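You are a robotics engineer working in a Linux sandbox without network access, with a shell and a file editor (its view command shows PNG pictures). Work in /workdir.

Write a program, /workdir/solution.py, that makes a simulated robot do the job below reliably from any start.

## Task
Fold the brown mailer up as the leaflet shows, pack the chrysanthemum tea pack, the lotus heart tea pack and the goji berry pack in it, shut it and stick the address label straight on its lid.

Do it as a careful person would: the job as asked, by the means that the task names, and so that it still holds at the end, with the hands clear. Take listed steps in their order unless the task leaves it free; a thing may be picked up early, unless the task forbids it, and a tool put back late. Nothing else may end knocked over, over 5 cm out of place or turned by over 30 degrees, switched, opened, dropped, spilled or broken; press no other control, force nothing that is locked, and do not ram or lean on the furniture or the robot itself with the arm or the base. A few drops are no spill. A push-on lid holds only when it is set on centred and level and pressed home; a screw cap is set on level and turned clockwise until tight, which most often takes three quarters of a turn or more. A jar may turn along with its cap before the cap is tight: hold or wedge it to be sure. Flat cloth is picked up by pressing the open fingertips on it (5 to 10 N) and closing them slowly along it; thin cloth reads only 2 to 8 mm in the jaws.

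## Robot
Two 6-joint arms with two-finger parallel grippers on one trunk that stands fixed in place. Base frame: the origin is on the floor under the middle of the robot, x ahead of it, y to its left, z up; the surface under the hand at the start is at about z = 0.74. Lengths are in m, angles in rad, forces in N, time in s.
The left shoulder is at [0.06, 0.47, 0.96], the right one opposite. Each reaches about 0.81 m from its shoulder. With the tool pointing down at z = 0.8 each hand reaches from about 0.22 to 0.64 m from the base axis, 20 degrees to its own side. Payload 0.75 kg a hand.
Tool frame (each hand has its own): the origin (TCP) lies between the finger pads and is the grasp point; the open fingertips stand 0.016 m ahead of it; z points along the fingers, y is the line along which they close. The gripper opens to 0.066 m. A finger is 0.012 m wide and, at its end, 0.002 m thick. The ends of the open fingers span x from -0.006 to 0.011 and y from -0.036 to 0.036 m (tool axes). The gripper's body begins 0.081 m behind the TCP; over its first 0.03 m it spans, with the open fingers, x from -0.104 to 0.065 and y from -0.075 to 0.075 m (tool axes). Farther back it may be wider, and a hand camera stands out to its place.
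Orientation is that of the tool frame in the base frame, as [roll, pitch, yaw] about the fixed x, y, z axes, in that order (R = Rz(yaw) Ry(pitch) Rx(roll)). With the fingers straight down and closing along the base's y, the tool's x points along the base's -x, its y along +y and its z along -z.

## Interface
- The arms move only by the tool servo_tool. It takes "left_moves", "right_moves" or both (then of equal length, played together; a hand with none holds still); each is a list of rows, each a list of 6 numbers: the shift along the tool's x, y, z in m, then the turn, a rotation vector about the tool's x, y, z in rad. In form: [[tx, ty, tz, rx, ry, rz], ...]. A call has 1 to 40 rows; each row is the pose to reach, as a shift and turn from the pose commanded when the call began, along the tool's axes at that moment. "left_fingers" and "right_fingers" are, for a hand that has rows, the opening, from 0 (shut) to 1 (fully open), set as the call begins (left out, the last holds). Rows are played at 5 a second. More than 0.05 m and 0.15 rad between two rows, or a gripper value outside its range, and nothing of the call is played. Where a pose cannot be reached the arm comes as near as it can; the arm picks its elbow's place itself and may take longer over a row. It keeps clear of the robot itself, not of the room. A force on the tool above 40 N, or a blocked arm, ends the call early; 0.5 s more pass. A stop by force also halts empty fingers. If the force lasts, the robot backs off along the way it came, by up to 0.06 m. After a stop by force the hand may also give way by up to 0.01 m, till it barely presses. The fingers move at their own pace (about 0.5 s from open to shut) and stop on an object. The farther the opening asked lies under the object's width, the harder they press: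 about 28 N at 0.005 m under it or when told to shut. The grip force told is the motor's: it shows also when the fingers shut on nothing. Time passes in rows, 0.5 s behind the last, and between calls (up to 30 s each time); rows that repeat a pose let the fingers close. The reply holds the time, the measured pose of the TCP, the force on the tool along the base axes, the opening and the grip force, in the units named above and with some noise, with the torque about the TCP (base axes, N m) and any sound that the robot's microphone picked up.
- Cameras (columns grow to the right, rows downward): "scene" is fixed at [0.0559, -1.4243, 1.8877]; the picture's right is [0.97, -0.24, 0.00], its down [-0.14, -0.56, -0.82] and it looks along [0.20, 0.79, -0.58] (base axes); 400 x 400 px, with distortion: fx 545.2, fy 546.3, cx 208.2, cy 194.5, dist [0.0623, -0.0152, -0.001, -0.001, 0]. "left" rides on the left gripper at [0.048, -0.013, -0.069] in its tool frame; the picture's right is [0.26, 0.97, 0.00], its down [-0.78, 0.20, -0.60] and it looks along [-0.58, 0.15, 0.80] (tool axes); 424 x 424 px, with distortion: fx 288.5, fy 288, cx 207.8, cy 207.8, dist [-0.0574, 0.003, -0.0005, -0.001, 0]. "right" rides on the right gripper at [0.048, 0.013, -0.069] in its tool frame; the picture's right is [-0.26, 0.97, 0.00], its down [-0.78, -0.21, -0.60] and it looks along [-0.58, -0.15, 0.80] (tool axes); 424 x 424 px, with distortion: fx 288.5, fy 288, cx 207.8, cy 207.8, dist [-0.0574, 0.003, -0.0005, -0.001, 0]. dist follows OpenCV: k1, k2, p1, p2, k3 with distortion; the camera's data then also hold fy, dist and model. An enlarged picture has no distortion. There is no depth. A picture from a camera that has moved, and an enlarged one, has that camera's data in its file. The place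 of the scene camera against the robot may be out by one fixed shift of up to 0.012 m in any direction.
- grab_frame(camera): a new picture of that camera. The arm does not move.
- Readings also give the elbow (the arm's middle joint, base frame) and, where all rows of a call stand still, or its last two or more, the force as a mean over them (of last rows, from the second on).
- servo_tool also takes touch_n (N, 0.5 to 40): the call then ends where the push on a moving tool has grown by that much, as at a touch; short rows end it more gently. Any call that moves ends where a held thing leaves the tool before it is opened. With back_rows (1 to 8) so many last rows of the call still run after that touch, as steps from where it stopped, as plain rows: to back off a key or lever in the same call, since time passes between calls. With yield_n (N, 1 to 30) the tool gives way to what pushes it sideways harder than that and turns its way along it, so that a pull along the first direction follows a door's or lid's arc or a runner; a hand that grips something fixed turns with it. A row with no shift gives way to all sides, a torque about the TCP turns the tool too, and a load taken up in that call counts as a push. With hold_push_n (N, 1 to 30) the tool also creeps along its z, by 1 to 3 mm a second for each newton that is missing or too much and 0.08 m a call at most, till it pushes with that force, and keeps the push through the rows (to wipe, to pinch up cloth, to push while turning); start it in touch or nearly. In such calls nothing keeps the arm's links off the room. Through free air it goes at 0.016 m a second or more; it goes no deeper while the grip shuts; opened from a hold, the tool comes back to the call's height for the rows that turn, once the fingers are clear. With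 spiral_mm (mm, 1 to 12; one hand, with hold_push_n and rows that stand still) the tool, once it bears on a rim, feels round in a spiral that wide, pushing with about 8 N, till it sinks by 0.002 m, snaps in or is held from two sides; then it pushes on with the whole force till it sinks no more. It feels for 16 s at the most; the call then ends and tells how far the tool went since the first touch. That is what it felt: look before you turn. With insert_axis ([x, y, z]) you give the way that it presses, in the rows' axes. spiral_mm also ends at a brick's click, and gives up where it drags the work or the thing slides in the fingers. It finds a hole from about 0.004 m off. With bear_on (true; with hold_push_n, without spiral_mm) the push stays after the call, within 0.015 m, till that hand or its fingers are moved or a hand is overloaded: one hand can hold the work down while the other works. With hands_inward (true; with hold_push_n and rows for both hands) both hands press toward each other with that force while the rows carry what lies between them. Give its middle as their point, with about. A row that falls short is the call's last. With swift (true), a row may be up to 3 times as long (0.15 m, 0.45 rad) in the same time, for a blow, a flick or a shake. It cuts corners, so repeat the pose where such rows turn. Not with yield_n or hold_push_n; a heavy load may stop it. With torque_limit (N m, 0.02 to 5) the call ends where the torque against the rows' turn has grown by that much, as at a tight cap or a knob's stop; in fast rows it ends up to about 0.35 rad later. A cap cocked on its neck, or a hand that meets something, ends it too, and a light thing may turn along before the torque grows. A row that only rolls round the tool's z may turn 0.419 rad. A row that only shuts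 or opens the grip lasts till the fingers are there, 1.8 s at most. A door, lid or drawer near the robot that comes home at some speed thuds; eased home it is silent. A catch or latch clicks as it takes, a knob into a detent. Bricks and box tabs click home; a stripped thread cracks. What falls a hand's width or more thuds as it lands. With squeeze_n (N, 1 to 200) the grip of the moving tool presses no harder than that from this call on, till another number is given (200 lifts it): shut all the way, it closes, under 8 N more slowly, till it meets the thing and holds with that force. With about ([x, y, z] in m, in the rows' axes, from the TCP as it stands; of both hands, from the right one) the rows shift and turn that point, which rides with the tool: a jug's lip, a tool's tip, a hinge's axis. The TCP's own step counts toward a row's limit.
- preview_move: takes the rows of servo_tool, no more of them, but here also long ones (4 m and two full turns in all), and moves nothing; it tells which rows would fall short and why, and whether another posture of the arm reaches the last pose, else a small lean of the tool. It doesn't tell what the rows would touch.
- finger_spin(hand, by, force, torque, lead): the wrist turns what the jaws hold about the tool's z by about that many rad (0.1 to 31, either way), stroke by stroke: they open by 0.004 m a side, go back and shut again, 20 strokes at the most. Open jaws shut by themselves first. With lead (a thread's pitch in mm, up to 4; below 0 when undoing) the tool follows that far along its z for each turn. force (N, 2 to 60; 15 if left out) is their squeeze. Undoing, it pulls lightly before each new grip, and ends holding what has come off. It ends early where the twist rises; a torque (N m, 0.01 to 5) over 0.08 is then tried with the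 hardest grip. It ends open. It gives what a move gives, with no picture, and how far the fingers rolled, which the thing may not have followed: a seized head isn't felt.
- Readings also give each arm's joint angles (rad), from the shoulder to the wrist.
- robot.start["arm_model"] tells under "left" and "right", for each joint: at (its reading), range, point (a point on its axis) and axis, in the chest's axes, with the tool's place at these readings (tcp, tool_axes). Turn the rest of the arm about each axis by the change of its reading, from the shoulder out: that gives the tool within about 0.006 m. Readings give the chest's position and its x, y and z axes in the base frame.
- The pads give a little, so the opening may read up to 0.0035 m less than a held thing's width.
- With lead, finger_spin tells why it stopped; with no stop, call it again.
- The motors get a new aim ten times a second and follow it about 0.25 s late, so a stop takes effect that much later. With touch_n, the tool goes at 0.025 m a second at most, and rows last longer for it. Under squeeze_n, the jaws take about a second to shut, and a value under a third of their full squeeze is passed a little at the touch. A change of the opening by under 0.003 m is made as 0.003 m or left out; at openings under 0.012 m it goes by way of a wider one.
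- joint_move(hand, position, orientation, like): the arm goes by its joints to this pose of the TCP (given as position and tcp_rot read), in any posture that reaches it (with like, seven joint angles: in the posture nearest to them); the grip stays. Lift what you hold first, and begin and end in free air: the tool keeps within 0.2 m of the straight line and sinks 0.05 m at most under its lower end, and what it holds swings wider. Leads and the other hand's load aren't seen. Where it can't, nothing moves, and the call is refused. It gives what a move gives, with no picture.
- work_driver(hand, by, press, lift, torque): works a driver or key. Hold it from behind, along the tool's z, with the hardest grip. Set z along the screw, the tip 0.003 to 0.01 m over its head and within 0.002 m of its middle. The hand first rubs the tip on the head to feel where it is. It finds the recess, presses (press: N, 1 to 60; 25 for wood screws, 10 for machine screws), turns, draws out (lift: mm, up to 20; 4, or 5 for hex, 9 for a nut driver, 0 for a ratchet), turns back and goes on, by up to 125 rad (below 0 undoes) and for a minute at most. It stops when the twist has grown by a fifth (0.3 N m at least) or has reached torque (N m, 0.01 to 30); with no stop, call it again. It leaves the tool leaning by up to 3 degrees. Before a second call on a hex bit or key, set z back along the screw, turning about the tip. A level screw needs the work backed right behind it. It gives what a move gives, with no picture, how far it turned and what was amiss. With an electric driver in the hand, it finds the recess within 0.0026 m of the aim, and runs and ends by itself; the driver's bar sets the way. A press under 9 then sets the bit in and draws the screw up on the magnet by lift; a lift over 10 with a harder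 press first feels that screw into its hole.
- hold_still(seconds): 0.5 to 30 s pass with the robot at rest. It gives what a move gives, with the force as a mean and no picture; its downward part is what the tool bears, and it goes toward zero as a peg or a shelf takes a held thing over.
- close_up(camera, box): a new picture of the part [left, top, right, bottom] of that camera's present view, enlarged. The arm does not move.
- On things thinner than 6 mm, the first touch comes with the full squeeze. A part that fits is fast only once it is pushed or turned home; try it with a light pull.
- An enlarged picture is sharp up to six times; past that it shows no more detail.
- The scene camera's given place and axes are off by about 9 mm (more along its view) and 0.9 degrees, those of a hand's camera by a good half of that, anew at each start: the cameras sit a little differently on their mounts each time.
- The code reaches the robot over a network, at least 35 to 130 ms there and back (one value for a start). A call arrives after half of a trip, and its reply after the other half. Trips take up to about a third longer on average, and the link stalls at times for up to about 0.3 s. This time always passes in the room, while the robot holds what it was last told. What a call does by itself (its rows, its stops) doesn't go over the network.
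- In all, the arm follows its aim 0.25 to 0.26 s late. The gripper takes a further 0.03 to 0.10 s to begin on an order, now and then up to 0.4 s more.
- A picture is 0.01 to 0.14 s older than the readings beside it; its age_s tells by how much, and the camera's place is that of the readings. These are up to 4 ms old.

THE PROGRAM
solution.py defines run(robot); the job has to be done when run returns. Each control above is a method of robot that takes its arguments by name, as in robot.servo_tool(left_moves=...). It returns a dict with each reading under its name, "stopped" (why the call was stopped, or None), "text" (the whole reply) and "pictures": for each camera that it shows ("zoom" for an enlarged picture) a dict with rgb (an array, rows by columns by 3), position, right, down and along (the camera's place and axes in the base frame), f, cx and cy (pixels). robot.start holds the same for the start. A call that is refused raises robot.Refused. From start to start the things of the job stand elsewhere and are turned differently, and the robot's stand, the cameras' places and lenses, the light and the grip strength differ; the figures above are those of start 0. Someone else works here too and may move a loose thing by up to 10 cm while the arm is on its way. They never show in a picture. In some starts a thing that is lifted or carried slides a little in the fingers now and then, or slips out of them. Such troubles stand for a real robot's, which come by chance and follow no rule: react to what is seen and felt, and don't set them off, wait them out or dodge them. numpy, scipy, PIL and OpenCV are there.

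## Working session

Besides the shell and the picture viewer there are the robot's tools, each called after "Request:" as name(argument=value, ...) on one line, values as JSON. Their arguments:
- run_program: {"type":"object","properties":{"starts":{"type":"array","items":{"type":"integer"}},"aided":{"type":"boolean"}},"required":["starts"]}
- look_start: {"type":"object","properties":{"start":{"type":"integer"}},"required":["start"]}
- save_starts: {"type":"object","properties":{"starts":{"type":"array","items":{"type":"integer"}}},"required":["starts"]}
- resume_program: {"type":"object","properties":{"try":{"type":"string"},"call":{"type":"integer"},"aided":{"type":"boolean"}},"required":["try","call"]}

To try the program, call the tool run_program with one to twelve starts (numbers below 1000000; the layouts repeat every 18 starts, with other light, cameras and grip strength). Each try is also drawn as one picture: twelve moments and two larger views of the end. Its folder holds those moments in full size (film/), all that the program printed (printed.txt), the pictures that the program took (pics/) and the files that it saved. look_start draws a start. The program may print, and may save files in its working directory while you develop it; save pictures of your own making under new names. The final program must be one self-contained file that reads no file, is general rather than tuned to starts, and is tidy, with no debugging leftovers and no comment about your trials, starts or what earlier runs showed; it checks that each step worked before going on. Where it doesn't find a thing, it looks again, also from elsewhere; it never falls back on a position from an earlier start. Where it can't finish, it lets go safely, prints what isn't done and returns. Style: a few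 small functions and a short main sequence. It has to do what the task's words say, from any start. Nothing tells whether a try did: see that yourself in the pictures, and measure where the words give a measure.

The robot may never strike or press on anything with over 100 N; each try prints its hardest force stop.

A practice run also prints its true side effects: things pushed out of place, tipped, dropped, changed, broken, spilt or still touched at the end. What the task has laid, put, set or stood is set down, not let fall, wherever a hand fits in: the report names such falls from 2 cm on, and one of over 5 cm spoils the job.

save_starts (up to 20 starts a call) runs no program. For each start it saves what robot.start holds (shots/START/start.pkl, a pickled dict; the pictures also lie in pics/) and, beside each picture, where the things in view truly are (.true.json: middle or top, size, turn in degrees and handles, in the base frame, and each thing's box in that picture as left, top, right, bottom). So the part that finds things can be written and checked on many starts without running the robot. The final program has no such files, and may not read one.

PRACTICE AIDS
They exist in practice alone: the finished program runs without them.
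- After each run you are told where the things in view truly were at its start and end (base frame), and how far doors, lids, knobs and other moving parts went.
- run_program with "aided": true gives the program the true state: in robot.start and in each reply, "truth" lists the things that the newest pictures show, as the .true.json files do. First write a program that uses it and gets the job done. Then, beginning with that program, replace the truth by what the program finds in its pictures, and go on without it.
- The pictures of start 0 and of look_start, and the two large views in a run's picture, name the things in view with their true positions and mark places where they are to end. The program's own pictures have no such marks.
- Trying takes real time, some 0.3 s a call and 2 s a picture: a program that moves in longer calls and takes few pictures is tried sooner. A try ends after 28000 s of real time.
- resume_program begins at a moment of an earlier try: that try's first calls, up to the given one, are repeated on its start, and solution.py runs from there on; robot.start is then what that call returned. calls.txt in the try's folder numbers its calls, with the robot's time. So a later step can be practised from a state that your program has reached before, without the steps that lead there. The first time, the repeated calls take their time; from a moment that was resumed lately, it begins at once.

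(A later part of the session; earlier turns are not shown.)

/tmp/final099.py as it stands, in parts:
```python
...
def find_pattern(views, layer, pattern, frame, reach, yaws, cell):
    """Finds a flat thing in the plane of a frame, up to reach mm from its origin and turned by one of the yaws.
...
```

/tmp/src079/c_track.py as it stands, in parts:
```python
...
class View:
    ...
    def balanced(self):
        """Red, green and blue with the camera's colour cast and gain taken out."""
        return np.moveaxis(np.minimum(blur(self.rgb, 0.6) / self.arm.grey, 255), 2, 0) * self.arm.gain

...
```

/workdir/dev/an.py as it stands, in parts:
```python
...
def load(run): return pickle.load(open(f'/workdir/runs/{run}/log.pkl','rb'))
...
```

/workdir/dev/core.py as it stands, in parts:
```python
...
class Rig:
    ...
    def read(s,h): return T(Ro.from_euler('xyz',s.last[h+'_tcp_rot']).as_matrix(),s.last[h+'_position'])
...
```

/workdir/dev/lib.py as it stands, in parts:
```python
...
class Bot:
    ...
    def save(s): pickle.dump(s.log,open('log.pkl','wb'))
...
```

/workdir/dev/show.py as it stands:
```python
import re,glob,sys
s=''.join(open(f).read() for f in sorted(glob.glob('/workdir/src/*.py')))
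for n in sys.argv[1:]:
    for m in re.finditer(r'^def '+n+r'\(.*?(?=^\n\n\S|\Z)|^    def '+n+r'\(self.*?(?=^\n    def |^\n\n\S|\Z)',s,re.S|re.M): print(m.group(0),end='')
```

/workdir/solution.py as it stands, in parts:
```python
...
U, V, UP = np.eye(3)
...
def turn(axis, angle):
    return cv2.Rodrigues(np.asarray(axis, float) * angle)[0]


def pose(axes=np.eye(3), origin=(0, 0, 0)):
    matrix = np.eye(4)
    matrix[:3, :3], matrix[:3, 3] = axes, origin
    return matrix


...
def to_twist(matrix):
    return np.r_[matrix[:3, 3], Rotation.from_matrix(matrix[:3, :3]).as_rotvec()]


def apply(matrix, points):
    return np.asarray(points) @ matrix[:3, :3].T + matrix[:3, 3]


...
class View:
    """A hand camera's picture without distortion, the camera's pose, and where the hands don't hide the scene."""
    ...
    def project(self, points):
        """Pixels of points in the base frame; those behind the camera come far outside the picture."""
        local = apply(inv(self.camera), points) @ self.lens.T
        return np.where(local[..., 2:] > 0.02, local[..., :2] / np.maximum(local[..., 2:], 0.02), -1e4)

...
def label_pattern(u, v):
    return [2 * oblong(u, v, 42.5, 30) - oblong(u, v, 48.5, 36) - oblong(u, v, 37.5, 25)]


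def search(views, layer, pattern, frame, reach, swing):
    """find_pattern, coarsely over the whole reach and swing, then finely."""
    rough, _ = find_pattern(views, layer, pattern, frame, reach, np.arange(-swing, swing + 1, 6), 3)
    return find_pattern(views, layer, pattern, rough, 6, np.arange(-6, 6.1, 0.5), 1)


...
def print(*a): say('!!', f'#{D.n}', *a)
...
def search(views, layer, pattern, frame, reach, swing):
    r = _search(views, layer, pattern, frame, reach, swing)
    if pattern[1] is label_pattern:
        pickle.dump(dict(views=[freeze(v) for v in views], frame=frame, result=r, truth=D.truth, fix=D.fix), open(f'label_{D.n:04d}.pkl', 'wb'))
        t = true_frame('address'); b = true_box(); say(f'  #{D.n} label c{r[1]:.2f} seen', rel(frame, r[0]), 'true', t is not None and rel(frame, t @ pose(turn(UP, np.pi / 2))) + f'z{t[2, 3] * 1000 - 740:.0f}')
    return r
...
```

Request:
run_program(starts=[312,322,318], aided=true)

```text
start 312: the program ran to its end; ended at 1105 s after 664 calls; force stops 0; side effects: none; picture: runs/101_start312/film.png
truly, at the start (base frame, m): brown mailer middle [0.312, 0.101, 0.741], turned -96.0 degrees; chrysanthemum tea pack middle [0.397, 0.464, 0.756], turned -88.0 degrees; brown mailer inside top [0.316, 0.1, 0.743], turned -96.0 degrees; lotus heart tea pack middle [0.485, 0.462, 0.756], turned -95.0 degrees; goji berry pack middle [0.573, 0.46, 0.756], turned -89.0 degrees; address label middle [0.339, -0.233, 0.815], turned -108.0 degrees; brown mailer front wall middle [0.221, 0.11, 0.741], turned to 0.0 degrees (shut 90.0, open 0.0); brown mailer right outer wall middle [0.299, -0.03, 0.741], turned to 0.0 degrees (shut 90.0, open 0.0); brown mailer right front ear middle [0.21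, -0.011, 0.741], turned to -0.0 degrees (shut 90.0, open 0.0); brown mailer right wall top middle [0.295, -0.065, 0.741], turned to -0.0 degrees (shut 90.0, open 0.0); brown mailer back wall middle [0.403, 0.091, 0.741], turned to -0.0 degrees (shut 90.0, open 0.0); brown mailer right back ear middle [0.389, -0.029, 0.741], turned to 0.0 degrees (shut 90.0, open 0.0); brown mailer right inner wall middle [0.292, -0.101, 0.741], turned to -0.0 degrees (shut 90.0, open 0.0); brown mailer left outer wall middle [0.325, 0.231, 0.741], turned to 0.0 degrees (shut 90.0, open 0.0); brown mailer left front ear middle [0.234, 0.23, 0.741], turned to -0.0 degrees (shut 90.0, open 0.0); brown mailer left back ear middle [0.414, 0.212, 0.741], turned to 0.0 degrees (shut 90.0, open 0.0)
truly, at the end (base frame, m): address label middle [0.313, 0.061, 0.806], turned -88.0 degrees; brown mailer left wall top middle [0.313, 0.173, 0.807], turned to 90.2 degrees (shut 90.0, open 0.0); brown mailer right wall top middle [0.316, -0.018, 0.806], turned to 92.3 degrees (shut 90.0, open 0.0); brown mailer left outer wall middle [0.313, 0.176, 0.774], turned to 89.6 degrees (shut 90.0, open 0.0); brown mailer left lid wing middle [0.314, 0.164, 0.78], turned to 91.9 degrees (shut 90.0, open 0.0); brown mailer left inner wall middle [0.313, 0.169, 0.774], turned to 89.2 degrees (shut 90.0, open 0.0); brown mailer right outer wall middle [0.316, -0.021, 0.774], turned to 89.6 degrees (shut 90.0, open 0.0); brown mailer right lid wing middle [0.317, -0.009, 0.78], turned to 91.9 degrees (shut 90.0, open 0.0); brown mailer right inner wall middle [0.316, -0.014, 0.774], turned to 87.0 degrees (shut 90.0, open 0.0); brown mailer lid middle [0.315, 0.077, 0.804], turned to 91.3 degrees (shut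 90.0, open 0.0); brown mailer front wall middle [0.255, 0.076, 0.774], turned to 89.4 degrees (shut 90.0, open 0.0); label feeder middle [0.378, -0.243, 0.777], turned -109.0 degrees; brown mailer back wall middle [0.373, 0.078, 0.774], turned to 91.0 degrees (shut 90.0, open 0.0); tea board middle [0.485, 0.462, 0.744], turned -91.0 degrees
truly, parts that move: brown mailer front wall turns from 90 (shut) to 0 (open) degrees: 0 at the start, 0 to 142.7 on the way, 89.4 at the end; brown mailer right outer wall turns from 90 (shut) to 0 (open) degrees: 0 at the start, 0 to 90.4 on the way, 89.6 at the end; brown mailer right front ear turns from 90 (shut) to 0 (open) degrees: -0 at the start, -17 to 154.3 on the way, 89.5 at the end; brown mailer right wall top turns from 90 (shut) to 0 (open) degrees: -0 at the start, -0.3 to 99.6 on the way, 92.3 at the end; brown mailer back wall turns from 90 (shut) to 0 (open) degrees: -0 at the start, -0 to 149.3 on the way, 91 at the end; brown mailer right back ear turns from 90 (shut) to 0 (open) degrees: 0 at the start, -32.1 to 165.3 on the way, 89.5 at the end; brown mailer right inner wall turns from 90 (shut) to 0 (open) degrees: -0 at the start, -0.3 to 107.5 on the way, 87 at the end; brown mailer left outer wall turns from 90 (shut) to 0 (open) degrees: 0 at the start, -0.1 to 90.4 on the way, 89.6 at the end

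start 322: the program ran to its end; ended at 1130 s after 662 calls; force stops 0; side effects: none; picture: runs/101_start322/film.png
truly, at the start (base frame, m): brown mailer middle [0.361, -0.053, 0.741], turned -77.0 degrees; chrysanthemum tea pack middle [0.546, 0.426, 0.756], turned 130.0 degrees; brown mailer inside top [0.365, -0.052, 0.743], turned -77.0 degrees; lotus heart tea pack middle [0.475, 0.374, 0.756], turned 123.0 degrees; goji berry pack middle [0.405, 0.322, 0.756], turned 129.0 degrees; address label middle [0.404, -0.399, 0.815], turned -58.0 degrees; tea board middle [0.475, 0.374, 0.744], turned 127.0 degrees; brown mailer front wall middle [0.272, -0.073, 0.741], turned to 0.0 degrees (shut 90.0, open 0.0); brown mailer back wall middle [0.45, -0.033, 0.741], turned to -0.0 degrees (shut 90.0, open 0.0); brown mailer right outer wall middle [0.39, -0.181, 0.741], turned to 0.0 degrees (shut 90.0, open 0.0); brown mailer right front ear middle [0.3, -0.191, 0.741], turned to -0.0 degrees (shut 90.0, open 0.0); brown mailer left outer wall middle [0.332, 0.075, 0.741], turned to 0.0 degrees (shut 90.0, open 0.0); brown mailer right back ear middle [0.476, -0.151, 0.741], turned to 0.0 degrees (shut 90.0, open 0.0); brown mailer right wall top middle [0.398, -0.216, 0.741], turned to -0.0 degrees (shut 90.0, open 0.0); brown mailer left front ear middle [0.246, 0.045, 0.741], turned to -0.0 degrees (shut 90.0, open 0.0); brown mailer left back ear middle [0.422, 0.085, 0.741], turned to 0.0 degrees (shut 90.0, open 0.0)
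truly, at the end (base frame, m): address label middle [0.363, -0.02, 0.807], turned -77.0 degrees; brown mailer left wall top middle [0.32, 0.094, 0.806], turned to 91.3 degrees (shut 90.0, open 0.0); brown mailer right wall top middle [0.331, -0.096, 0.806], turned to 93.7 degrees (shut 90.0, open 0.0); brown mailer right lid wing middle [0.332, -0.087, 0.78], turned to 91.5 degrees (shut 90.0, open 0.0); brown mailer right outer wall middle [0.331, -0.099, 0.774], turned to 89.6 degrees (shut 90.0, open 0.0); brown mailer left outer wall middle [0.32, 0.097, 0.774], turned to 89.6 degrees (shut 90.0, open 0.0); brown mailer left lid wing middle [0.321, 0.085, 0.78], turned to 90.8 degrees (shut 90.0, open 0.0); brown mailer right inner wall middle [0.331, -0.092, 0.774], turned to 85.7 degrees (shut 90.0, open 0.0); brown mailer left inner wall middle [0.32, 0.09, 0.774], turned to 88.1 degrees (shut 90.0, open 0.0); brown mailer lid middle [0.326, -0.001, 0.804], turned to 91.5 degrees (shut 90.0, open 0.0); brown mailer front wall middle [0.266, -0.005, 0.774], turned to 89.4 degrees (shut 90.0, open 0.0); brown mailer back wall middle [0.384, 0.002, 0.774], turned to 90.8 degrees (shut 90.0, open 0.0); label feeder middle [0.438, -0.377, 0.777], turned -58.0 degrees; tea board middle [0.475, 0.374, 0.744], turned 127.0 degrees
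truly, parts that move: brown mailer front wall turns from 90 (shut) to 0 (open) degrees: 0 at the start, 0 to 147.2 on the way, 89.4 at the end; brown mailer back wall turns from 90 (shut) to 0 (open) degrees: -0 at the start, -0 to 157.2 on the way, 90.8 at the end; brown mailer right outer wall turns from 90 (shut) to 0 (open) degrees: 0 at the start, 0 to 90.4 on the way, 89.6 at the end; brown mailer right front ear turns from 90 (shut) to 0 (open) degrees: -0 at the start, -28.4 to 155.4 on the way, 89.5 at the end; brown mailer left outer wall turns from 90 (shut) to 0 (open) degrees: 0 at the start, -0.6 to 90.4 on the way, 89.6 at the end; brown mailer right back ear turns from 90 (shut) to 0 (open) degrees: 0 at the start, -57.9 to 163.7 on the way, 89.5 at the end; brown mailer right wall top turns from 90 (shut) to 0 (open) degrees: -0 at the start, -0.1 to 99.2 on the way, 93.7 at the end; brown mailer left front ear turns from 90 (shut) to 0 (open) degrees: -0 at the start, -28.4 to 154.2 on the way, 89.5 at the end

start 318: the program ran to its end; ended at 1122 s after 643 calls; force stops 0; side effects: none; picture: runs/101_start318/film.png
truly, at the start (base frame, m): brown mailer middle [0.289, 0.011, 0.741], turned -76.0 degrees; chrysanthemum tea pack middle [0.418, 0.436, 0.756], turned -174.0 degrees; brown mailer inside top [0.292, 0.012, 0.743], turned -76.0 degrees; lotus heart tea pack middle [0.423, 0.348, 0.756], turned 179.0 degrees; goji berry pack middle [0.428, 0.26, 0.756], turned -175.0 degrees; address label middle [0.339, -0.48, 0.815], turned -81.0 degrees; brown mailer front wall middle [0.2, -0.012, 0.741], turned to -0.0 degrees (shut 90.0, open 0.0); brown mailer right outer wall middle [0.321, -0.116, 0.741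], turned to 0.0 degrees (shut 90.0, open 0.0); brown mailer back wall middle [0.377, 0.033, 0.741], turned to -0.0 degrees (shut 90.0, open 0.0); brown mailer right front ear middle [0.231, -0.129, 0.741], turned to -0.0 degrees (shut 90.0, open 0.0); tea board middle [0.423, 0.348, 0.744], turned -177.0 degrees; brown mailer right wall top middle [0.33, -0.151, 0.741], turned to -0.0 degrees (shut 90.0, open 0.0); brown mailer right back ear middle [0.406, -0.084, 0.741], turned to 0.0 degrees (shut 90.0, open 0.0); brown mailer left outer wall middle [0.256, 0.138, 0.741], turned to 0.0 degrees (shut 90.0, open 0.0); brown mailer right inner wall middle [0.338, -0.185, 0.741], turned to -0.0 degrees (shut 90.0, open 0.0); brown mailer left back ear middle [0.346, 0.151, 0.741], turned to 0.0 degrees (shut 90.0, open 0.0)
truly, at the end (base frame, m): address label middle [0.32, -0.025, 0.806], turned -88.0 degrees; brown mailer left wall top middle [0.316, 0.088, 0.806], turned to 91.6 degrees (shut 90.0, open 0.0); brown mailer right wall top middle [0.323, -0.102, 0.806], turned to 91.5 degrees (shut 90.0, open 0.0); brown mailer left outer wall middle [0.315, 0.092, 0.774], turned to 89.6 degrees (shut 90.0, open 0.0); brown mailer left lid wing middle [0.317, 0.08, 0.78], turned to 91.0 degrees (shut 90.0, open 0.0); brown mailer left inner wall middle [0.316, 0.085, 0.774], turned to 87.8 degrees (shut 90.0, open 0.0); brown mailer right outer wall middle [0.323, -0.105, 0.774], turned to 89.6 degrees (shut 90.0, open 0.0); brown mailer right lid wing middle [0.324, -0.092, 0.78], turned to 94.8 degrees (shut 90.0, open 0.0); brown mailer right inner wall middle [0.323, -0.098, 0.774], turned to 87.9 degrees (shut 90.0, open 0.0); brown mailer lid middle [0.32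, -0.007, 0.804], turned to 91.4 degrees (shut 90.0, open 0.0); brown mailer front wall middle [0.26, -0.009, 0.774], turned to 89.4 degrees (shut 90.0, open 0.0); brown mailer back wall middle [0.378, -0.004, 0.774], turned to 90.9 degrees (shut 90.0, open 0.0); tea board middle [0.423, 0.348, 0.744], turned -177.0 degrees; label feeder middle [0.378, -0.469, 0.777], turned -82.0 degrees
truly, parts that move: brown mailer front wall turns from 90 (shut) to 0 (open) degrees: -0 at the start, -0 to 147.1 on the way, 89.4 at the end; brown mailer right outer wall turns from 90 (shut) to 0 (open) degrees: 0 at the start, 0 to 90.4 on the way, 89.6 at the end; brown mailer back wall turns from 90 (shut) to 0 (open) degrees: -0 at the start, -0 to 157.2 on the way, 90.9 at the end; brown mailer right front ear turns from 90 (shut) to 0 (open) degrees: -0 at the start, -27.9 to 154.4 on the way, 89.5 at the end; brown mailer right wall top turns from 90 (shut) to 0 (open) degrees: -0 at the start, -0.3 to 99.2 on the way, 91.5 at the end; brown mailer right back ear turns from 90 (shut) to 0 (open) degrees: 0 at the start, -57.8 to 162.1 on the way, 89.5 at the end; brown mailer left outer wall turns from 90 (shut) to 0 (open) degrees: 0 at the start, -0.1 to 90.4 on the way, 89.6 at the end; brown mailer right inner wall turns from 90 (shut) to 0 (open) degrees: -0 at the start, -0.2 to 109.4 on the way, 87.9 at the end
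```

```bash
cd /workdir && cp /tmp/final099.py solution.py; sed -n '/^.shut the lid/,$p' runs/101_start322/log.txt | cut -c1-200; sed -n '/take_label/,$p' runs/101_start322/trace.txt | cut -c1-150 | head -48
```

```text
.shut the lid @530 t947
  #550 q0.30 mv[-8 1 3] err[2 -1 0] lid=90 tuck=85 F21
stick_label @550 t992
.stick the label on @550 t992
  label [1 -1 1]
  #572 label c0.75 seen [-16 4 -0] true [1 4 1]z110
  #575 label c0.62 seen [-16 0 -1] true [17 0 2]z95
  #581 twist -14 true [35 2 7]
  #586 twist -14 true [37 1 9]
  #620 label c0.23 seen [33 -4 6] true [36 -2 10]z67
!! #635 stick the label on: the label was not found
  #640 label c0.25 seen [33 -4 9] true [36 -2 10]z67
!! #655 stick the label on: the label was not found
  #660 label c0.26 seen [33 -3 9] true [36 -2 10]z67
!! #662 Stopped: could not stick the label on. Not done: stick the label on.
end t 1129.5 calls 662
560 take_label<stick r[ 37 -444 186] F[-5 2 -1] w42 box[-2 1 -0] lab[59 -384 29]z75t0
561 take_label<stick r[ 36 -444 108] F[1 0 1] w42 box[-2 1 -0] lab[59 -384 29]z75t0
562 trim<take_label r[ 35 -442 105] F[0 0 1] w42 box[-2 1 -0] lab[59 -384 29]z75t0
563 take_label<stick r[ 28 -429 76] F[-5 2 1] w42 box[-2 1 -0] lab[59 -384 29]z75t0
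564 trim<take_label r[ 27 -428 77] F[-4 1 2] w42 box[-2 1 -0] lab[59 -384 29]z75t0
565 grip<take_label r[ 27 -430 77] F[-5 0 2] w0 box[-2 1 -0] lab[59 -383 30]z81t4
566 take_label<stick r[ 40 -421 154] F[ 0 0 -3] w0 box[-2 1 -0] lab[72 -377 30]z146t28
567 lay_label<stick l[ 19 0 181] F[-5 6 -1] w66 box[-2 1 -0] lab[72 -377 30]z148t27
568 lay_label<stick r[-29 -31 132] F[-3 -3 1] w0 box[-2 1 -0] lab[11 -1 1]z127t11
569 lay_label<stick r[-28 -29 116] F[-2 -3 3] w0 box[-2 1 -0] lab[11 1 1]z110t13
570 trim<lay_label r[-29 -28 114] F[-2 -1 3] w0 box[-2 1 -0] lab[10 2 1]z110t10
573 lay_label<stick r[-14 -33 108] F[-2 -2 4] w0 box[-2 1 -0] lab[23 -2 3]z95t22
576 lay_label<stick l[ 29 10 139] F[ 5 -4 -1] w0 box[-2 1 -0] lab[23 -1 3]z95t22
577 lay_label<stick r[ -1 -32 82] F[-1 -2 -1] w0 box[-1 1 -0] lab[36 1 6]z78t16
578 touch_down<dab l[ 31 -24 77] F[-4 6 2] w0 box[-1 1 -0] lab[36 1 6]z78t18
579 touch_down<dab l[ 33 -26 77] F[-1 4 17] w0 box[-1 1 -0] lab[36 1 7]z78t20
580 bear<touch_down l[ 33 -27 76] F[-2 4 12] w0 box[-1 1 -0] lab[36 1 7]z78t20
582 rise<pin_label l[ 32 -26 82] F[ 0 0 -2] w0 box[-1 1 -0] lab[37 2 7]z78t21
583 touch_down<dab l[ 32 -22 79] F[ 4 -7 -2] w0 box[-1 1 -0] lab[37 2 7]z78t20
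584 touch_down<dab l[ 33 -22 74] F[-5 6 15] w0 box[-1 1 -0] lab[38 1 9]z78t27
585 bear<touch_down l[ 34 -22 74] F[-1 4 10] w0 box[-1 0 -0] lab[38 2 9]z78t27
587 rise<pin_label l[ 35 -20 84] F[-1 0 -4] w0 box[-1 0 -0] lab[38 3 7]z78t23
588 touch_down<dab l[ 32 -17 80] F[ 4 -6 -2] w0 box[-1 0 -0] lab[38 3 7]z78t23
589 touch_down<dab l[ 34 -17 71] F[ 0 -1 12] w0 box[-1 0 -0] lab[38 3 9]z78t27
590 grip<lay_label r[ 1 -32 86] F[0 0 1] w8 box[-1 0 -0] lab[39 4 9]z81t27 RT=94 RI=86
591 lay_label<stick r[ -15 -104 95] F[ 4 2 -4] w8 box[-1 0 -0] lab[37 0 9]z74t13
592 rise<lay_label r[ -14 -104 153] F[ 4 2 -4] w8 box[-1 0 -0] lab[37 0 9]z73t13
593 rise<lay_label l[ 34 -15 82] F[ 0 1 -4] w0 box[-1 0 -0] lab[37 0 10]z68t4
594 touch_down<dab l[ 37 -25 75] F[-4 6 1] w0 box[-1 0 -0] lab[37 0 10]z68t4
595 touch_down<dab l[ 38 -26 70] F[ 0 1 10] w0 box[-1 0 -0] lab[37 -1 10]z68t2
596 rise<lay_label l[ 36 -25 82] F[ 2 -1 -3] w0 box[-1 0 -0] lab[37 -1 10]z67t2
597 touch_down<dab l[ 20 -25 79] F[ 4 -6 -2] w0 box[-1 0 -0] lab[37 -1 10]z67t2
598 touch_down<dab l[ 17 -24 69] F[-1 3 13] w0 box[-1 0 -0] lab[37 -1 10]z67t2
599 rise<lay_label l[ 18 -25 82] F[-1 0 -3] w0 box[-1 0 -0] lab[37 -1 10]z67t2
600 touch_down<dab l[ 6 -25 79] F[ 4 -5 -2] w0 box[-1 0 -0] lab[37 -1 10]z67t2
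601 touch_down<dab l[ 4 -23 69] F[-3 7 11] w0 box[-1 0 -0] lab[37 -1 10]z67t2
602 rise<lay_label l[ 7 -27 82] F[ 0 0 -3] w0 box[-1 0 -0] lab[37 -1 10]z67t2
603 touch_down<dab l[ -5 -26 78] F[ 4 -6 -2] w0 box[-1 0 -0] lab[37 -1 10]z67t2
604 touch_down<dab l[ -7 -25 68] F[ 1 1 14] w0 box[-1 0 -0] lab[37 -1 10]z67t2
605 bear<touch_down l[ -7 -25 68] F[-1 3 8] w0 box[-1 0 -0] lab[37 -1 10]z67t2
606 rise<lay_label l[ -6 -24 82] F[ 0 1 -4] w0 box[-1 0 -0] lab[37 -1 10]z67t2
607 touch_down<dab l[-17 -25 78] F[ 5 -6 -1] w0 box[-1 0 -0] lab[37 -1 10]z67t2
608 touch_down<dab l[-20 -23 67] F[ 0 2 10] w0 box[-1 0 -0] lab[37 -1 10]z67t2
609 rise<lay_label l[-19 -26 84] F[-1 0 -3] w0 box[-1 0 -0] lab[37 -1 10]z67t2
610 touch_down<dab l[-27 -26 81] F[ 4 -5 -3] w0 box[-1 0 -0] lab[37 -1 10]z67t2
611 touch_down<dab l[-29 -26 67] F[-1 1 6] w0 box[-1 -1 -0] lab[37 -1 10]z67t2
612 bear<touch_down l[-29 -26 67] F[ 1 1 15] w0 box[-1 -1 -0] lab[37 -1 10]z67t2
613 bear<touch_down l[-29 -26 67] F[-1 1 8] w0 box[-1 -1 -0] lab[37 -1 10]z67t2
```

```bash
cd /workdir && python3 dev/show.py oblong find_pattern search; ls dev; ls runs/*/label_*.pkl | wc -l; ls runs/101_start322/label_*; cat > /tmp/v.py <<'E'
import sys,pickle; sys.path.insert(0,'/workdir')
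from solution import *
import cv2
from PIL import Image
ims=[]
for f in sys.argv[1:]:
    S=pickle.load(open(f,'rb')); d=S['views'][0]; v=View.__new__(View); v.__dict__.update(camera=d['camera'],lens=d['lens'])
    im=cv2.resize(d['rgb'],None,fx=1.5,fy=1.5)
    for fr,c in ((S['frame'],(0,0,255)),(S['result'][0],(255,0,0))):
        p=v.project(apply(fr,np.array([[-42.5,-30,0],[-42.5,30,0],[42.5,30,0],[42.5,-30,0]])/1000)); p=p[0] if isinstance(p,tuple) else p
        cv2.polylines(im,[(p*1.5).astype(np.int32)],True,c,1)
    ims.append(im)
Image.fromarray(np.hstack(ims)).save('/tmp/a.png')
E
python3 /tmp/v.py runs/101_start322/label_057[25].pkl
```

```text
def oblong(u, v, half_u, half_v):
    """1 inside an oblong round the origin and 0 outside, with a soft border."""
    return np.clip(0.5 + np.minimum(half_u - abs(u), half_v - abs(v)) / 2, 0, 1)
def find_pattern(views, layer, pattern, frame, reach, yaws, cell):
    """Finds a flat thing in the plane of a frame, up to reach mm from its origin and turned by one of the yaws.

    layer gives a picture for each view. pattern is the thing's half size and a function of u and v that gives
    templates, which are above 0 where that picture is to be bright and below 0 where dark. All of them have to fit.
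    Gives the thing's frame and the contrast found.
    """
    size, templates = pattern
    u, v = grid(reach + size, cell)
    points = apply(frame, np.dstack([u, v, 0 * u]) / 1000)
    total, count = np.zeros(u.shape, np.float32), np.zeros(u.shape, np.float32)
    for view in views:
        pixels = view.project(points)
        clear = sample(view.clear, pixels)
        total, count = total + clear * sample(np.float32(layer(view)), pixels), count + clear

    def match(template):
        contrast = 0
        for sign in (1, -1):
            part = np.float32(np.maximum(sign * template, 0) / np.maximum(sign * template, 0).sum())
            share = cv2.matchTemplate(np.minimum(count, 1), part, cv2.TM_CCORR)
            contrast += sign * cv2.matchTemplate(total / np.maximum(count, 1), part, cv2.TM_CCORR) / np.maximum(share, 0.05)
        return contrast * np.clip(share / 0.6, 0, 1)

    u, v = grid(size, cell)
    best = (-np.inf, frame)
    for yaw in yaws:
        axes = turn(UP, radians(yaw))
        contrasts = [match(template) for template in templates(axes[0, 0] * u + axes[1, 0] * v, axes[0, 1] * u + axes[1, 1] * v)]
        _, peak, _, corner = cv2.minMaxLoc(np.minimum(np.mean(contrasts, 0), 2 * np.min(contrasts, 0)))
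        if peak > best[0]:
            shift = (np.array(corner) - (len(contrasts[0]) - 1) / 2) * cell / 1000
            best = (peak, frame @ pose(axes, [*shift, 0]))
    return best[1], best[0]
def search(views, layer, pattern, frame, reach, swing):
    """find_pattern, coarsely over the whole reach and swing, then finely."""
    rough, _ = find_pattern(views, layer, pattern, frame, reach, np.arange(-swing, swing + 1, 6), 3)
    return find_pattern(views, layer, pattern, rough, 6, np.arange(-6, 6.1, 0.5), 1)
__pycache__
an.py
an1.py
an10.py
an11.py
an12.py
an13.py
an14.py
an15.py
an2.py
an3.py
an4.py
an5.py
an6.py
an7.py
an8.py
an9.py
clr.py
core.py
dev.py
dry.py
e.py
e1.py
e10.py
e2.py
e3.py
e4.py
e5.py
e6.py
e7.py
e8.py
e9.py
e_label.py
ed.py
fr.npy
fr.py
fr2.py
h.py
kin0.py
lab.py
lay.py
lg.py
lib.py
lq.py
model.py
off.py
p1.py
plan.py
refit.py
sel.py
show.py
steps.py
steps_v1.py
t.py
tmp_steps.py
trial.py
tw.py
vis0.py
viz.py
x1.py
x2.py
x_label.py
x_label2.py
x_label3.py
248
runs/101_start322/label_0572.pkl
runs/101_start322/label_0575.pkl
runs/101_start322/label_0620.pkl
runs/101_start322/label_0640.pkl
runs/101_start322/label_0660.pkl
```

View /tmp/a.png

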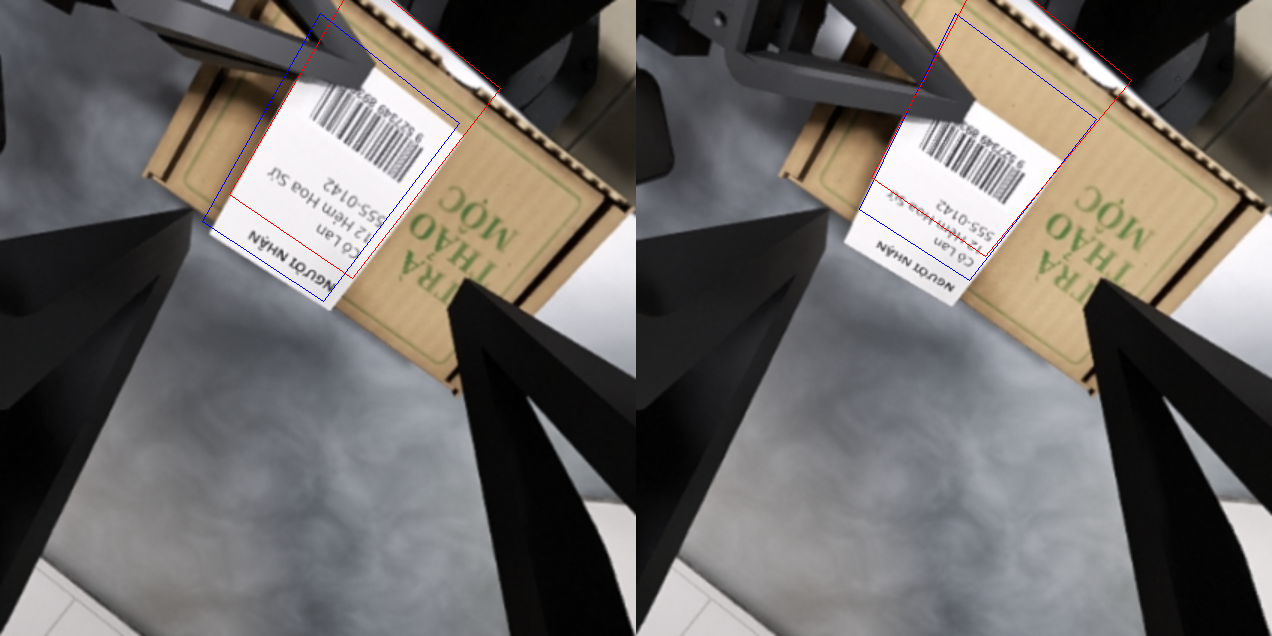

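```bash
cd /workdir; python3 dev/show.py View learn_colours find_label | head -90; cat dev/lq.py | head -40
```

```text
def learn_colours(arm, views):
    """Learns how the grey table and the brown card look to an arm's camera."""
    pixels = np.concatenate([view.rgb[view.clear > 0][::7] for view in views])
    pixels = pixels[(pixels.max(1) > 45) & (pixels.max(1) < 250)] + 5
    coolness = pixels[:, 2] / pixels[:, 0]
    card, grey = np.percentile(coolness, [8, 85])
    for _ in range(8):
        cool = coolness > (card + grey) / 2
        card, grey = np.median(coolness[~cool]), np.median(coolness[cool])
    cast = np.median(pixels[cool] / pixels[cool, :1], axis=0)
    arm.grey, arm.brown, arm.gain = cast / cast.max(), 1 - card / grey, 190 / np.median(pixels[~cool, 0])
def find_label(views, frame, reach):
    """The frame of the label on its feeder, with u away from its free end, or None."""
    def layer(view):
        return np.log(view.rgb.min(2) + 20)

    label, contrast = search(views, layer, (62, feeder_pattern), frame, reach, 180)
    return label if contrast > 0.5 else None
import sys,pickle; sys.path.insert(0,'/workdir/dev')
from core import *
np.set_printoptions(precision=0,suppress=True,linewidth=200)
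L=pickle.load(open(sys.argv[1]+'/log.pkl','rb')); h=sys.argv[2]; n0=int(sys.argv[3]); a,b=int(sys.argv[4]),int(sys.argv[5]); old=None
for i in range(a-n0,b-n0+1):
    n,k,r=L[i]; nx=L[i+1][2]
    if n!='servo_tool' or h+'_moves' not in k: continue
    p=ik(h,r['pose'][h]); g=ik(h,nx['goal'][h],p); q=np.delete(r['state'][h+'_joint angles'],2); c=ik(h,nx['cmd'][h],q)
    rd=ik(h,T(Ro.from_euler('xyz',r['state'][h+'_tcp_rot']).as_matrix(),r['state'][h+'_position']),q)
    print(i+n0,'move',(g-old)*1000 if old is not None else '','aim-read',(g-p)*1000,'cmd-read',(c-rd)*1000,'g',round(gravity(h,q),1),r['state'][h+'_ft_force']); old=g
```

```bash
cd /workdir && sed -n 26,60p src/c_track.py; cat > dev/lt.py <<'E'
import sys,pickle,glob,types; sys.path.insert(0,'/workdir')
from solution import *
from multiprocessing import Pool
def thaw(d):
    v=View.__new__(View); v.__dict__.update(camera=d['camera'],lens=d['lens'],rgb=d['rgb'].astype(np.float32),clear=d['clear'].astype(np.float32))
    v.arm=types.SimpleNamespace(grey=d['colours'][0],brown=d['colours'][1],gain=d['colours'][2],name=d['arm']); return v
def cases():
    out=[]
    for f in sorted(glob.glob('/workdir/runs/*/label_*.pkl')):
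        S=pickle.load(open(f,'rb')); t=S['truth'].get('address label')
        if not t or t['centre'][2]<0.8 or abs(t['centre'][1]-S['frame'][1,3])>0.06 or S['views'][0]['colours'][0] is None: continue
        T=S['fix']@pose(turn(UP,radians(t['yaw']+90)),t['centre'])
        out.append((f[14:-4],[thaw(d) for d in S['views']],S['frame'],T))
    return out
C=cases()
def err(T,F):
    t=to_twist(inv(T)@F); return np.array([t[0]*1000,t[1]*1000,degrees(t[5])])
def test(fn,n):
    global G; G=fn
    idx=[i for i,c in enumerate(C) if len(c[1])==n]
    with Pool(8) as p: R=p.map(one,idx)
    E=np.array([r[0] for r in R]); c=np.array([r[1] for r in R]); med=np.median(E,0); d=abs(E-med)
    print(n,len(R),'med',med.round(1),'sd',(1.48*np.median(d,0)).round(1),'c',np.percentile(c,[0,5,50]).round(2),'bad',[(C[i][0],e.round().tolist(),round(k,2)) for i,e,k,x in zip(idx,E,c,d) if x[0]>5 or x[1]>5 or x[2]>3.5][:9])
def one(i):
    n,V_,F,T=C[i]; r=G(V_,F,15 if len(V_)==1 else 25); return err(T,r[0]),r[1]
E
cat > /tmp/t.py <<'E'
from lt import *
def old(v,F,r): return search(v,blueness,(62,label_pattern),F,r,24)
def chroma(view):
    b=view.balanced(); return np.clip((b[2]+10)/(b[0]+10),1-view.arm.brown,1)
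def sides(u,v):
    t=label_pattern(u,v)[0]; e=abs(u)-42.5>abs(v)-30
    return [t*e*(u>0),t*e*(u<0),t*~e*(v>0),t*~e*(v<0)]
def clipped(view):
    return np.log(np.clip(view.balanced()[2],70,255)+20)
def four(v,F,r): return search(v,blueness,(62,sides),F,r,24)
def clip1(v,F,r): return search(v,clipped,(62,label_pattern),F,r,24)
def clip4(v,F,r): return search(v,clipped,(62,sides),F,r,24)
for f in (old,four,clip1,clip4):
    print(f.__name__)
    for n in (1,2): test(f,n)
E
PYTHONPATH=$PYTHONPATH:dev OMP_NUM_THREADS=1 timeout 550 python3 /tmp/t.py
```

```text
class View:
    """A hand camera's picture without distortion, the camera's pose, and where the hands don't hide the scene."""

    def __init__(self, arm):
        shot = arm.rig.call('grab_frame', camera=arm.name)['pictures'][arm.name]
        self.arm, self.joints = arm, arm.joints()
        self.camera = arm.actual() @ arm.mount
        self.lens = np.array([[shot['f'], 0, shot['cx']], [0, shot.get('fy', shot['f']), shot['cy']], [0, 0, 1]])
        self.rgb = cv2.undistort(shot['rgb'], self.lens, np.array(shot.get('dist', [0.] * 5))).astype(np.float32)
        self.layers = None
        clear = np.zeros(self.rgb.shape[:2], np.float32)
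        clear[2:-2, 2:-2] = 1
        for hand, count in ((arm, 2), (arm.other, None)):
            for part in hand_parts(hand.opening())[:count]:
                pixels = self.project(apply(hand.actual(), part))
                if abs(pixels).max() < 5000:
                    cv2.fillConvexPoly(clear, cv2.convexHull(np.int32(pixels)), 0)
        self.clear = cv2.erode(clear, np.ones((5, 5)))

    def project(self, points):
        """Pixels of points in the base frame; those behind the camera come far outside the picture."""
        local = apply(inv(self.camera), points) @ self.lens.T
        return np.where(local[..., 2:] > 0.02, local[..., :2] / np.maximum(local[..., 2:], 0.02), -1e4)

    def balanced(self):
        """Red, green and blue with the camera's colour cast and gain taken out."""
        return np.moveaxis(np.minimum(blur(self.rgb, 0.6) / self.arm.grey, 255), 2, 0) * self.arm.gain

    def prepare(self):
        """Sets the layers: how brown a pixel is (grey 0, card 1), its log brightness, and whether it tells anything."""
        red, green, blue = self.balanced()
        brown = (red - blue) / ((blur(red, 2.5) + 12) * self.arm.brown)
        self.layers = np.dstack([np.clip(brown, -0.2, 1.4), np.log(green + 15), self.clear]).astype(np.float32)
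        return self

old
1 153 med [-0.2 -0.2 -1.1] sd [0.9 0.5 1.4] c [0.6  0.73 0.86] bad [('072_start2/label_0555', [-5.0, 6.0, 1.0], np.float64(0.85)), ('076_start124/label_0616', [-17.0, -1.0, -0.0], np.float64(0.76)), ('101_start322/label_0572', [-17.0, 1.0, -1.0], np.float64(0.75)), ('101_start322/label_0575', [-32.0, 1.0, -3.0], np.float64(0.62))]
2 73 med [-0.5 -0.2  0.1] sd [1.1 1.  0.9] c [0.23 0.33 0.44] bad [('100_start312/label_0741', [-20.0, 1.0, -7.0], np.float64(0.37)), ('101_start322/label_0620', [-3.0, -2.0, -4.0], np.float64(0.23))]
four
1 153 med [-0.1 -0.3 -1.2] sd [0.8 0.6 1.1] c [0.25 0.72 0.86] bad [('072_start14/label_0587', [-2.0, -3.0, -7.0], np.float64(0.61)), ('072_start2/label_0555', [-6.0, 3.0, -6.0], np.float64(0.68)), ('101_start322/label_0575', [-17.0, 3.0, -14.0], np.float64(0.25))]
2 73 med [-0.8 -0.2 -0.1] sd [1.4 1.1 1.1] c [0.14 0.3  0.43] bad [('101_start322/label_0620', [-45.0, 1.0, -4.0], np.float64(0.14)), ('101_start322/label_0640', [-44.0, 1.0, -4.0], np.float64(0.15)), ('101_start322/label_0660', [-45.0, 1.0, -4.0], np.float64(0.14))]
clip1
1 153 med [-0.1 -0.2 -1.2] sd [0.8 0.6 1.4] c [0.57 0.67 0.79] bad [('072_start14/label_0587', [1.0, -0.0, 3.0], np.float64(0.61)), ('072_start2/label_0555', [-5.0, 5.0, 1.0], np.float64(0.59))]
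2 73 med [-0.5 -0.2  0.1] sd [1.1 0.9 0.9] c [0.23 0.33 0.43] bad [('101_start322/label_0620', [-3.0, -2.0, -4.0], np.float64(0.23))]
clip4
1 153 med [-0.  -0.2 -1.3] sd [0.8 0.6 1.1] c [0.46 0.65 0.79] bad [('101_start322/label_0575', [0.0, 0.0, -8.0], np.float64(0.46))]
2 73 med [-0.8 -0.2 -0.1] sd [1.4 1.1 1.1] c [0.14 0.3  0.43] bad [('101_start322/label_0620', [-45.0, 1.0, -4.0], np.float64(0.14)), ('101_start322/label_0640', [-44.0, 1.0, -4.0], np.float64(0.15)), ('101_start322/label_0660', [-45.0, 1.0, -4.0], np.float64(0.14))]
```

```bash
cd /workdir && cat > /tmp/t.py <<'E'
from lt import *
def mk(lo): return lambda view: np.log(np.maximum(view.balanced()[2],lo)+20)
def halves(u,v):
    t=label_pattern(u,v)[0]; return [t*(u>0),t*(u<0)]
def ends(u,v):
    t=label_pattern(u,v)[0]; return [t, t*(u>30), t*(u<-30)]
def margin(i):
    n,V_,F,T=C[i]; r=search(V_,LAY,(62,PAT),F,15 if len(V_)==1 else 25,24); e=err(T,r[0])
    o=[find_pattern(V_,LAY,(62,PAT),r[0]@pose(origin=[du/1000,0,0]),6,np.arange(-6,7,2),1)[1] for du in (-17,17)]
    return [*e,r[1],r[1]-max(o)]
for lo in (0,70,90,110):
  for PAT in (label_pattern,halves,ends):
    LAY=mk(lo); o=''
    for n in (1,2):
        idx=[i for i,c in enumerate(C) if len(c[1])==n and not c[0].startswith('101_start322/label_06') and c[0]!='101_start322/label_0575']
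        with Pool(8) as p: R=np.array(p.map(margin,idx))
        d=abs(R[:,:3]-np.median(R[:,:3],0)); o+=f" | max {d.max(0).round()} sd {(1.48*np.median(d,0)).round(1)} c {np.percentile(R[:,3],[0,50]).round(2)} m {np.percentile(R[:,4],[0,3,50]).round(2)}"
    print(lo,PAT.__name__[:6],o,flush=True)
E
PYTHONPATH=$PYTHONPATH:dev OMP_NUM_THREADS=1 timeout 570 python3 /tmp/t.py
```

```text
0 label_  | max [17.  7.  3.] sd [0.9 0.5 1.4] c [0.6  0.86] m [-0.03  0.04  0.3 ] | max [19.  3.  7.] sd [1.1 0.9 0.8] c [0.33 0.44] m [0.01 0.06 0.11]
0 halves  | max [17.  7.  3.] sd [0.8 0.5 1.4] c [0.61 0.86] m [-0.04  0.03  0.36] | max [18.  3.  7.] sd [1.2 1.  0.8] c [0.33 0.44] m [0.   0.06 0.11]
0 ends  | max [16.  8.  4.] sd [0.8 0.6 1. ] c [0.54 0.8 ] m [-0.07  0.02  0.53] | max [3. 3. 2.] sd [1.1 1.1 1.2] c [0.29 0.43] m [-0.02  0.12  0.17]
70 label_  | max [4. 6. 4.] sd [0.8 0.6 1.4] c [0.57 0.79] m [0.14 0.18 0.3 ] | max [3. 3. 2.] sd [1.1 0.9 0.8] c [0.33 0.44] m [-0.02  0.06  0.12]
70 halves  | max [5. 6. 4.] sd [0.8 0.6 1.2] c [0.57 0.79] m [0.13 0.2  0.36] | max [18.  3.  7.] sd [1.2 1.  0.8] c [0.33 0.44] m [0.   0.06 0.11]
70 ends  | max [5. 7. 4.] sd [0.8 0.6 0.9] c [0.53 0.76] m [0.13 0.24 0.51] | max [3. 3. 2.] sd [1.1 1.1 1.1] c [0.29 0.43] m [-0.01  0.12  0.19]
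90 label_  | max [5. 6. 4.] sd [0.8 0.6 1.3] c [0.52 0.72] m [0.14 0.18 0.28] | max [3. 3. 2.] sd [1.1 0.9 0.8] c [0.33 0.44] m [0.01 0.07 0.12]
90 halves  | max [5. 6. 4.] sd [0.8 0.6 1.3] c [0.51 0.72] m [0.17 0.21 0.32] | max [3. 3. 2.] sd [1.1 1.  0.8] c [0.33 0.44] m [-0.    0.07  0.12]
90 ends  | max [5. 7. 4.] sd [0.8 0.6 1. ] c [0.51 0.71] m [0.19 0.27 0.49] | max [3. 3. 2.] sd [1.  1.2 1.1] c [0.29 0.43] m [0.03 0.14 0.21]
110 label_  | max [5. 6. 4.] sd [0.8 0.7 1.4] c [0.42 0.62] m [0.11 0.16 0.24] | max [3. 3. 2.] sd [1.1 1.  0.7] c [0.33 0.44] m [0.04 0.07 0.13]
110 halves  | max [5. 6. 3.] sd [0.7 0.7 1.3] c [0.42 0.62] m [0.16 0.19 0.28] | max [3. 3. 2.] sd [1.1 1.  0.8] c [0.33 0.44] m [0.03 0.07 0.13]
110 ends  | max [5. 7. 3.] sd [0.8 0.6 1. ] c [0.42 0.61] m [0.21 0.25 0.43] | max [3. 3. 2.] sd [1.  1.3 1.1] c [0.29 0.42] m [0.06 0.15 0.23]
```

```bash
cd /workdir && grep -n "label_pattern" src/*.py; python3 - <<'E'
import json,numpy as np
def L(r): return [(int(l.split()[0]),float(l.split()[1]),l.split()[3]) for l in open(f'runs/{r}/calls.txt') if l.split()[0].isdigit()]
a=L('099_start312')
print(' '.join(f'{n}:{t-p:.1f}{k[0]}' for (n,t,k),(_,p,_) in zip(a[295:340],a[294:])))
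b=L('101_start312')
import re
n0=int(re.search(r'right front ear @(\d+)',open('runs/101_start312/log.txt').read())[1]); print(n0)
print(' '.join(f'{n}:{t-p:.1f}{k[0]}' for (n,t,k),(_,p,_) in zip(b[n0-16:n0+16],b[n0-17:])))
for f in ('348','351','365','367','381','383','397','399'):
    j=json.load(open(f'runs/099_start312/pics/{f}_right.json')); print(f,np.round(j['position'],4),np.round(j['along'],3))
print(list(j))
E
grep -A3 "draw the mailer" runs/101_start312/log.txt | head -8; grep "fold_front_ear" runs/101_start312/trace.txt | tail -10 | cut -c1-120; grep -c reach runs/10[01]_start312/log.txt
```

```text
src/d_find.py:70:    rim = label_pattern(u, v)[0] * (u > -9)
src/d_find.py:74:def label_pattern(u, v):
src/d_find.py:105:    label, contrast = search(views, blueness, (62, label_pattern), frame, reach, 24)
src/d_find.py:112:        return [label_pattern(u, v)[0] * (u > 32) * (v < -2)]
296:2.4s 297:1.0s 298:1.2s 299:1.6s 300:4.3s 301:2.4s 302:1.4s 303:1.6s 304:0.7s 305:0.8s 306:0.1g 307:2.7s 308:1.0s 309:0.0g 310:4.3s 311:1.6s 312:2.6s 313:2.6h 314:1.4s 315:1.8s 316:2.3s 317:1.2s 318:4.6h 319:1.6s 320:4.2s 321:2.2s 322:0.0g 323:2.4s 324:0.0g 325:5.3s 326:1.6s 327:2.6s 328:2.5h 329:1.4s 330:1.8s 331:2.4s 332:1.2s 333:4.5h 334:1.6s 335:4.2s 336:2.2s 337:0.1g 338:2.2s 339:0.0g 340:5.1s
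313
298:0.8s 299:2.4s 300:1.0s 301:1.3s 302:1.7s 303:4.2s 304:2.5s 305:1.3s 306:1.7s 307:0.7s 308:0.8s 309:0.8s 310:0.0g 311:3.2s 312:1.0s 313:0.1g 314:4.3s 315:1.6s 316:2.6s 317:2.5h 318:1.4s 319:1.8s 320:2.4s 321:1.3s 322:4.6h 323:1.6s 324:4.2s 325:2.3s 326:0.2g 327:2.2s 328:0.0g 329:7.7s
348 [ 0.1702 -0.1357  1.0153] [ 0.661  0.496 -0.563]
351 [ 0.1667 -0.0659  1.0158] [ 0.662  0.494 -0.564]
365 [ 0.3224 -0.1505  0.9951] [ 0.037  0.586 -0.81 ]
367 [ 0.1654 -0.0678  1.0167] [ 0.661  0.493 -0.566]
381 [ 0.3227 -0.1479  0.9935] [ 0.036  0.586 -0.81 ]
383 [ 0.1675 -0.0658  1.0169] [ 0.658  0.494 -0.569]
397 [ 0.3244 -0.1475  0.9939] [ 0.034  0.583 -0.812]
399 [ 0.1685 -0.0665  1.0156] [ 0.656  0.496 -0.569]
['position', 'right', 'down', 'along', 'f', 'cx', 'cy', 'fy', 'dist', 'model', 'age_s']
.draw the mailer into place @303 t501
  #310 q0.35 mv[0 7 0] err[-1 2 -0]  F29
  #313 q0.36 mv[0 -1 -0] err[1 2 0]  F17
fold_side @313 t513
--
.draw the mailer into place @413 t699
  #416 q0.28 mv[1 -1 1] err[0 0 0]  F31
unclamp @416 t707
314 fold_front_ear<action r[ -54 -134 143] F[-2 -6 0] w44 box[-1 -2 -0]
315 fold_front_ear<action r[ -50 -131 37] F[1 1 3] w44 box[-1 -2 -0]
316 fold_front_ear<action r[ 6 -93 39] F[ -4 -10 1] w44 box[0 -1 1] RFE=110 RW=-3
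317 wait<fold_front_ear l[-59 33 35] F[ 0 0 14] w2 box[0 -1 1]
318 fold_front_ear<action r[ -2 -127 104] F[ 4 7 -2] w44 box[0 -1 1] RFE=61 RW=-2
319 fold_front_ear<action r[ -77 -133 48] F[0 2 2] w66 box[0 -1 1]
320 fold_front_ear<action r[-52 -71 50] F[-3 -9 1] w66 box[0 -1 1] RFE=122
321 fold_front_ear<action r[-49 -58 49] F[-4 -4 2] w22 box[-1 -1 1] RFE=154
322 wait<fold_front_ear l[-59 34 35] F[ 1 -1 14] w2 box[-1 -1 1]
323 fold_front_ear<action r[-36 -60 121] F[-1 -1 -3] w66 box[-1 -1 1] RFE=89 lid=-1
runs/100_start312/log.txt:0
runs/101_start312/log.txt:0
```

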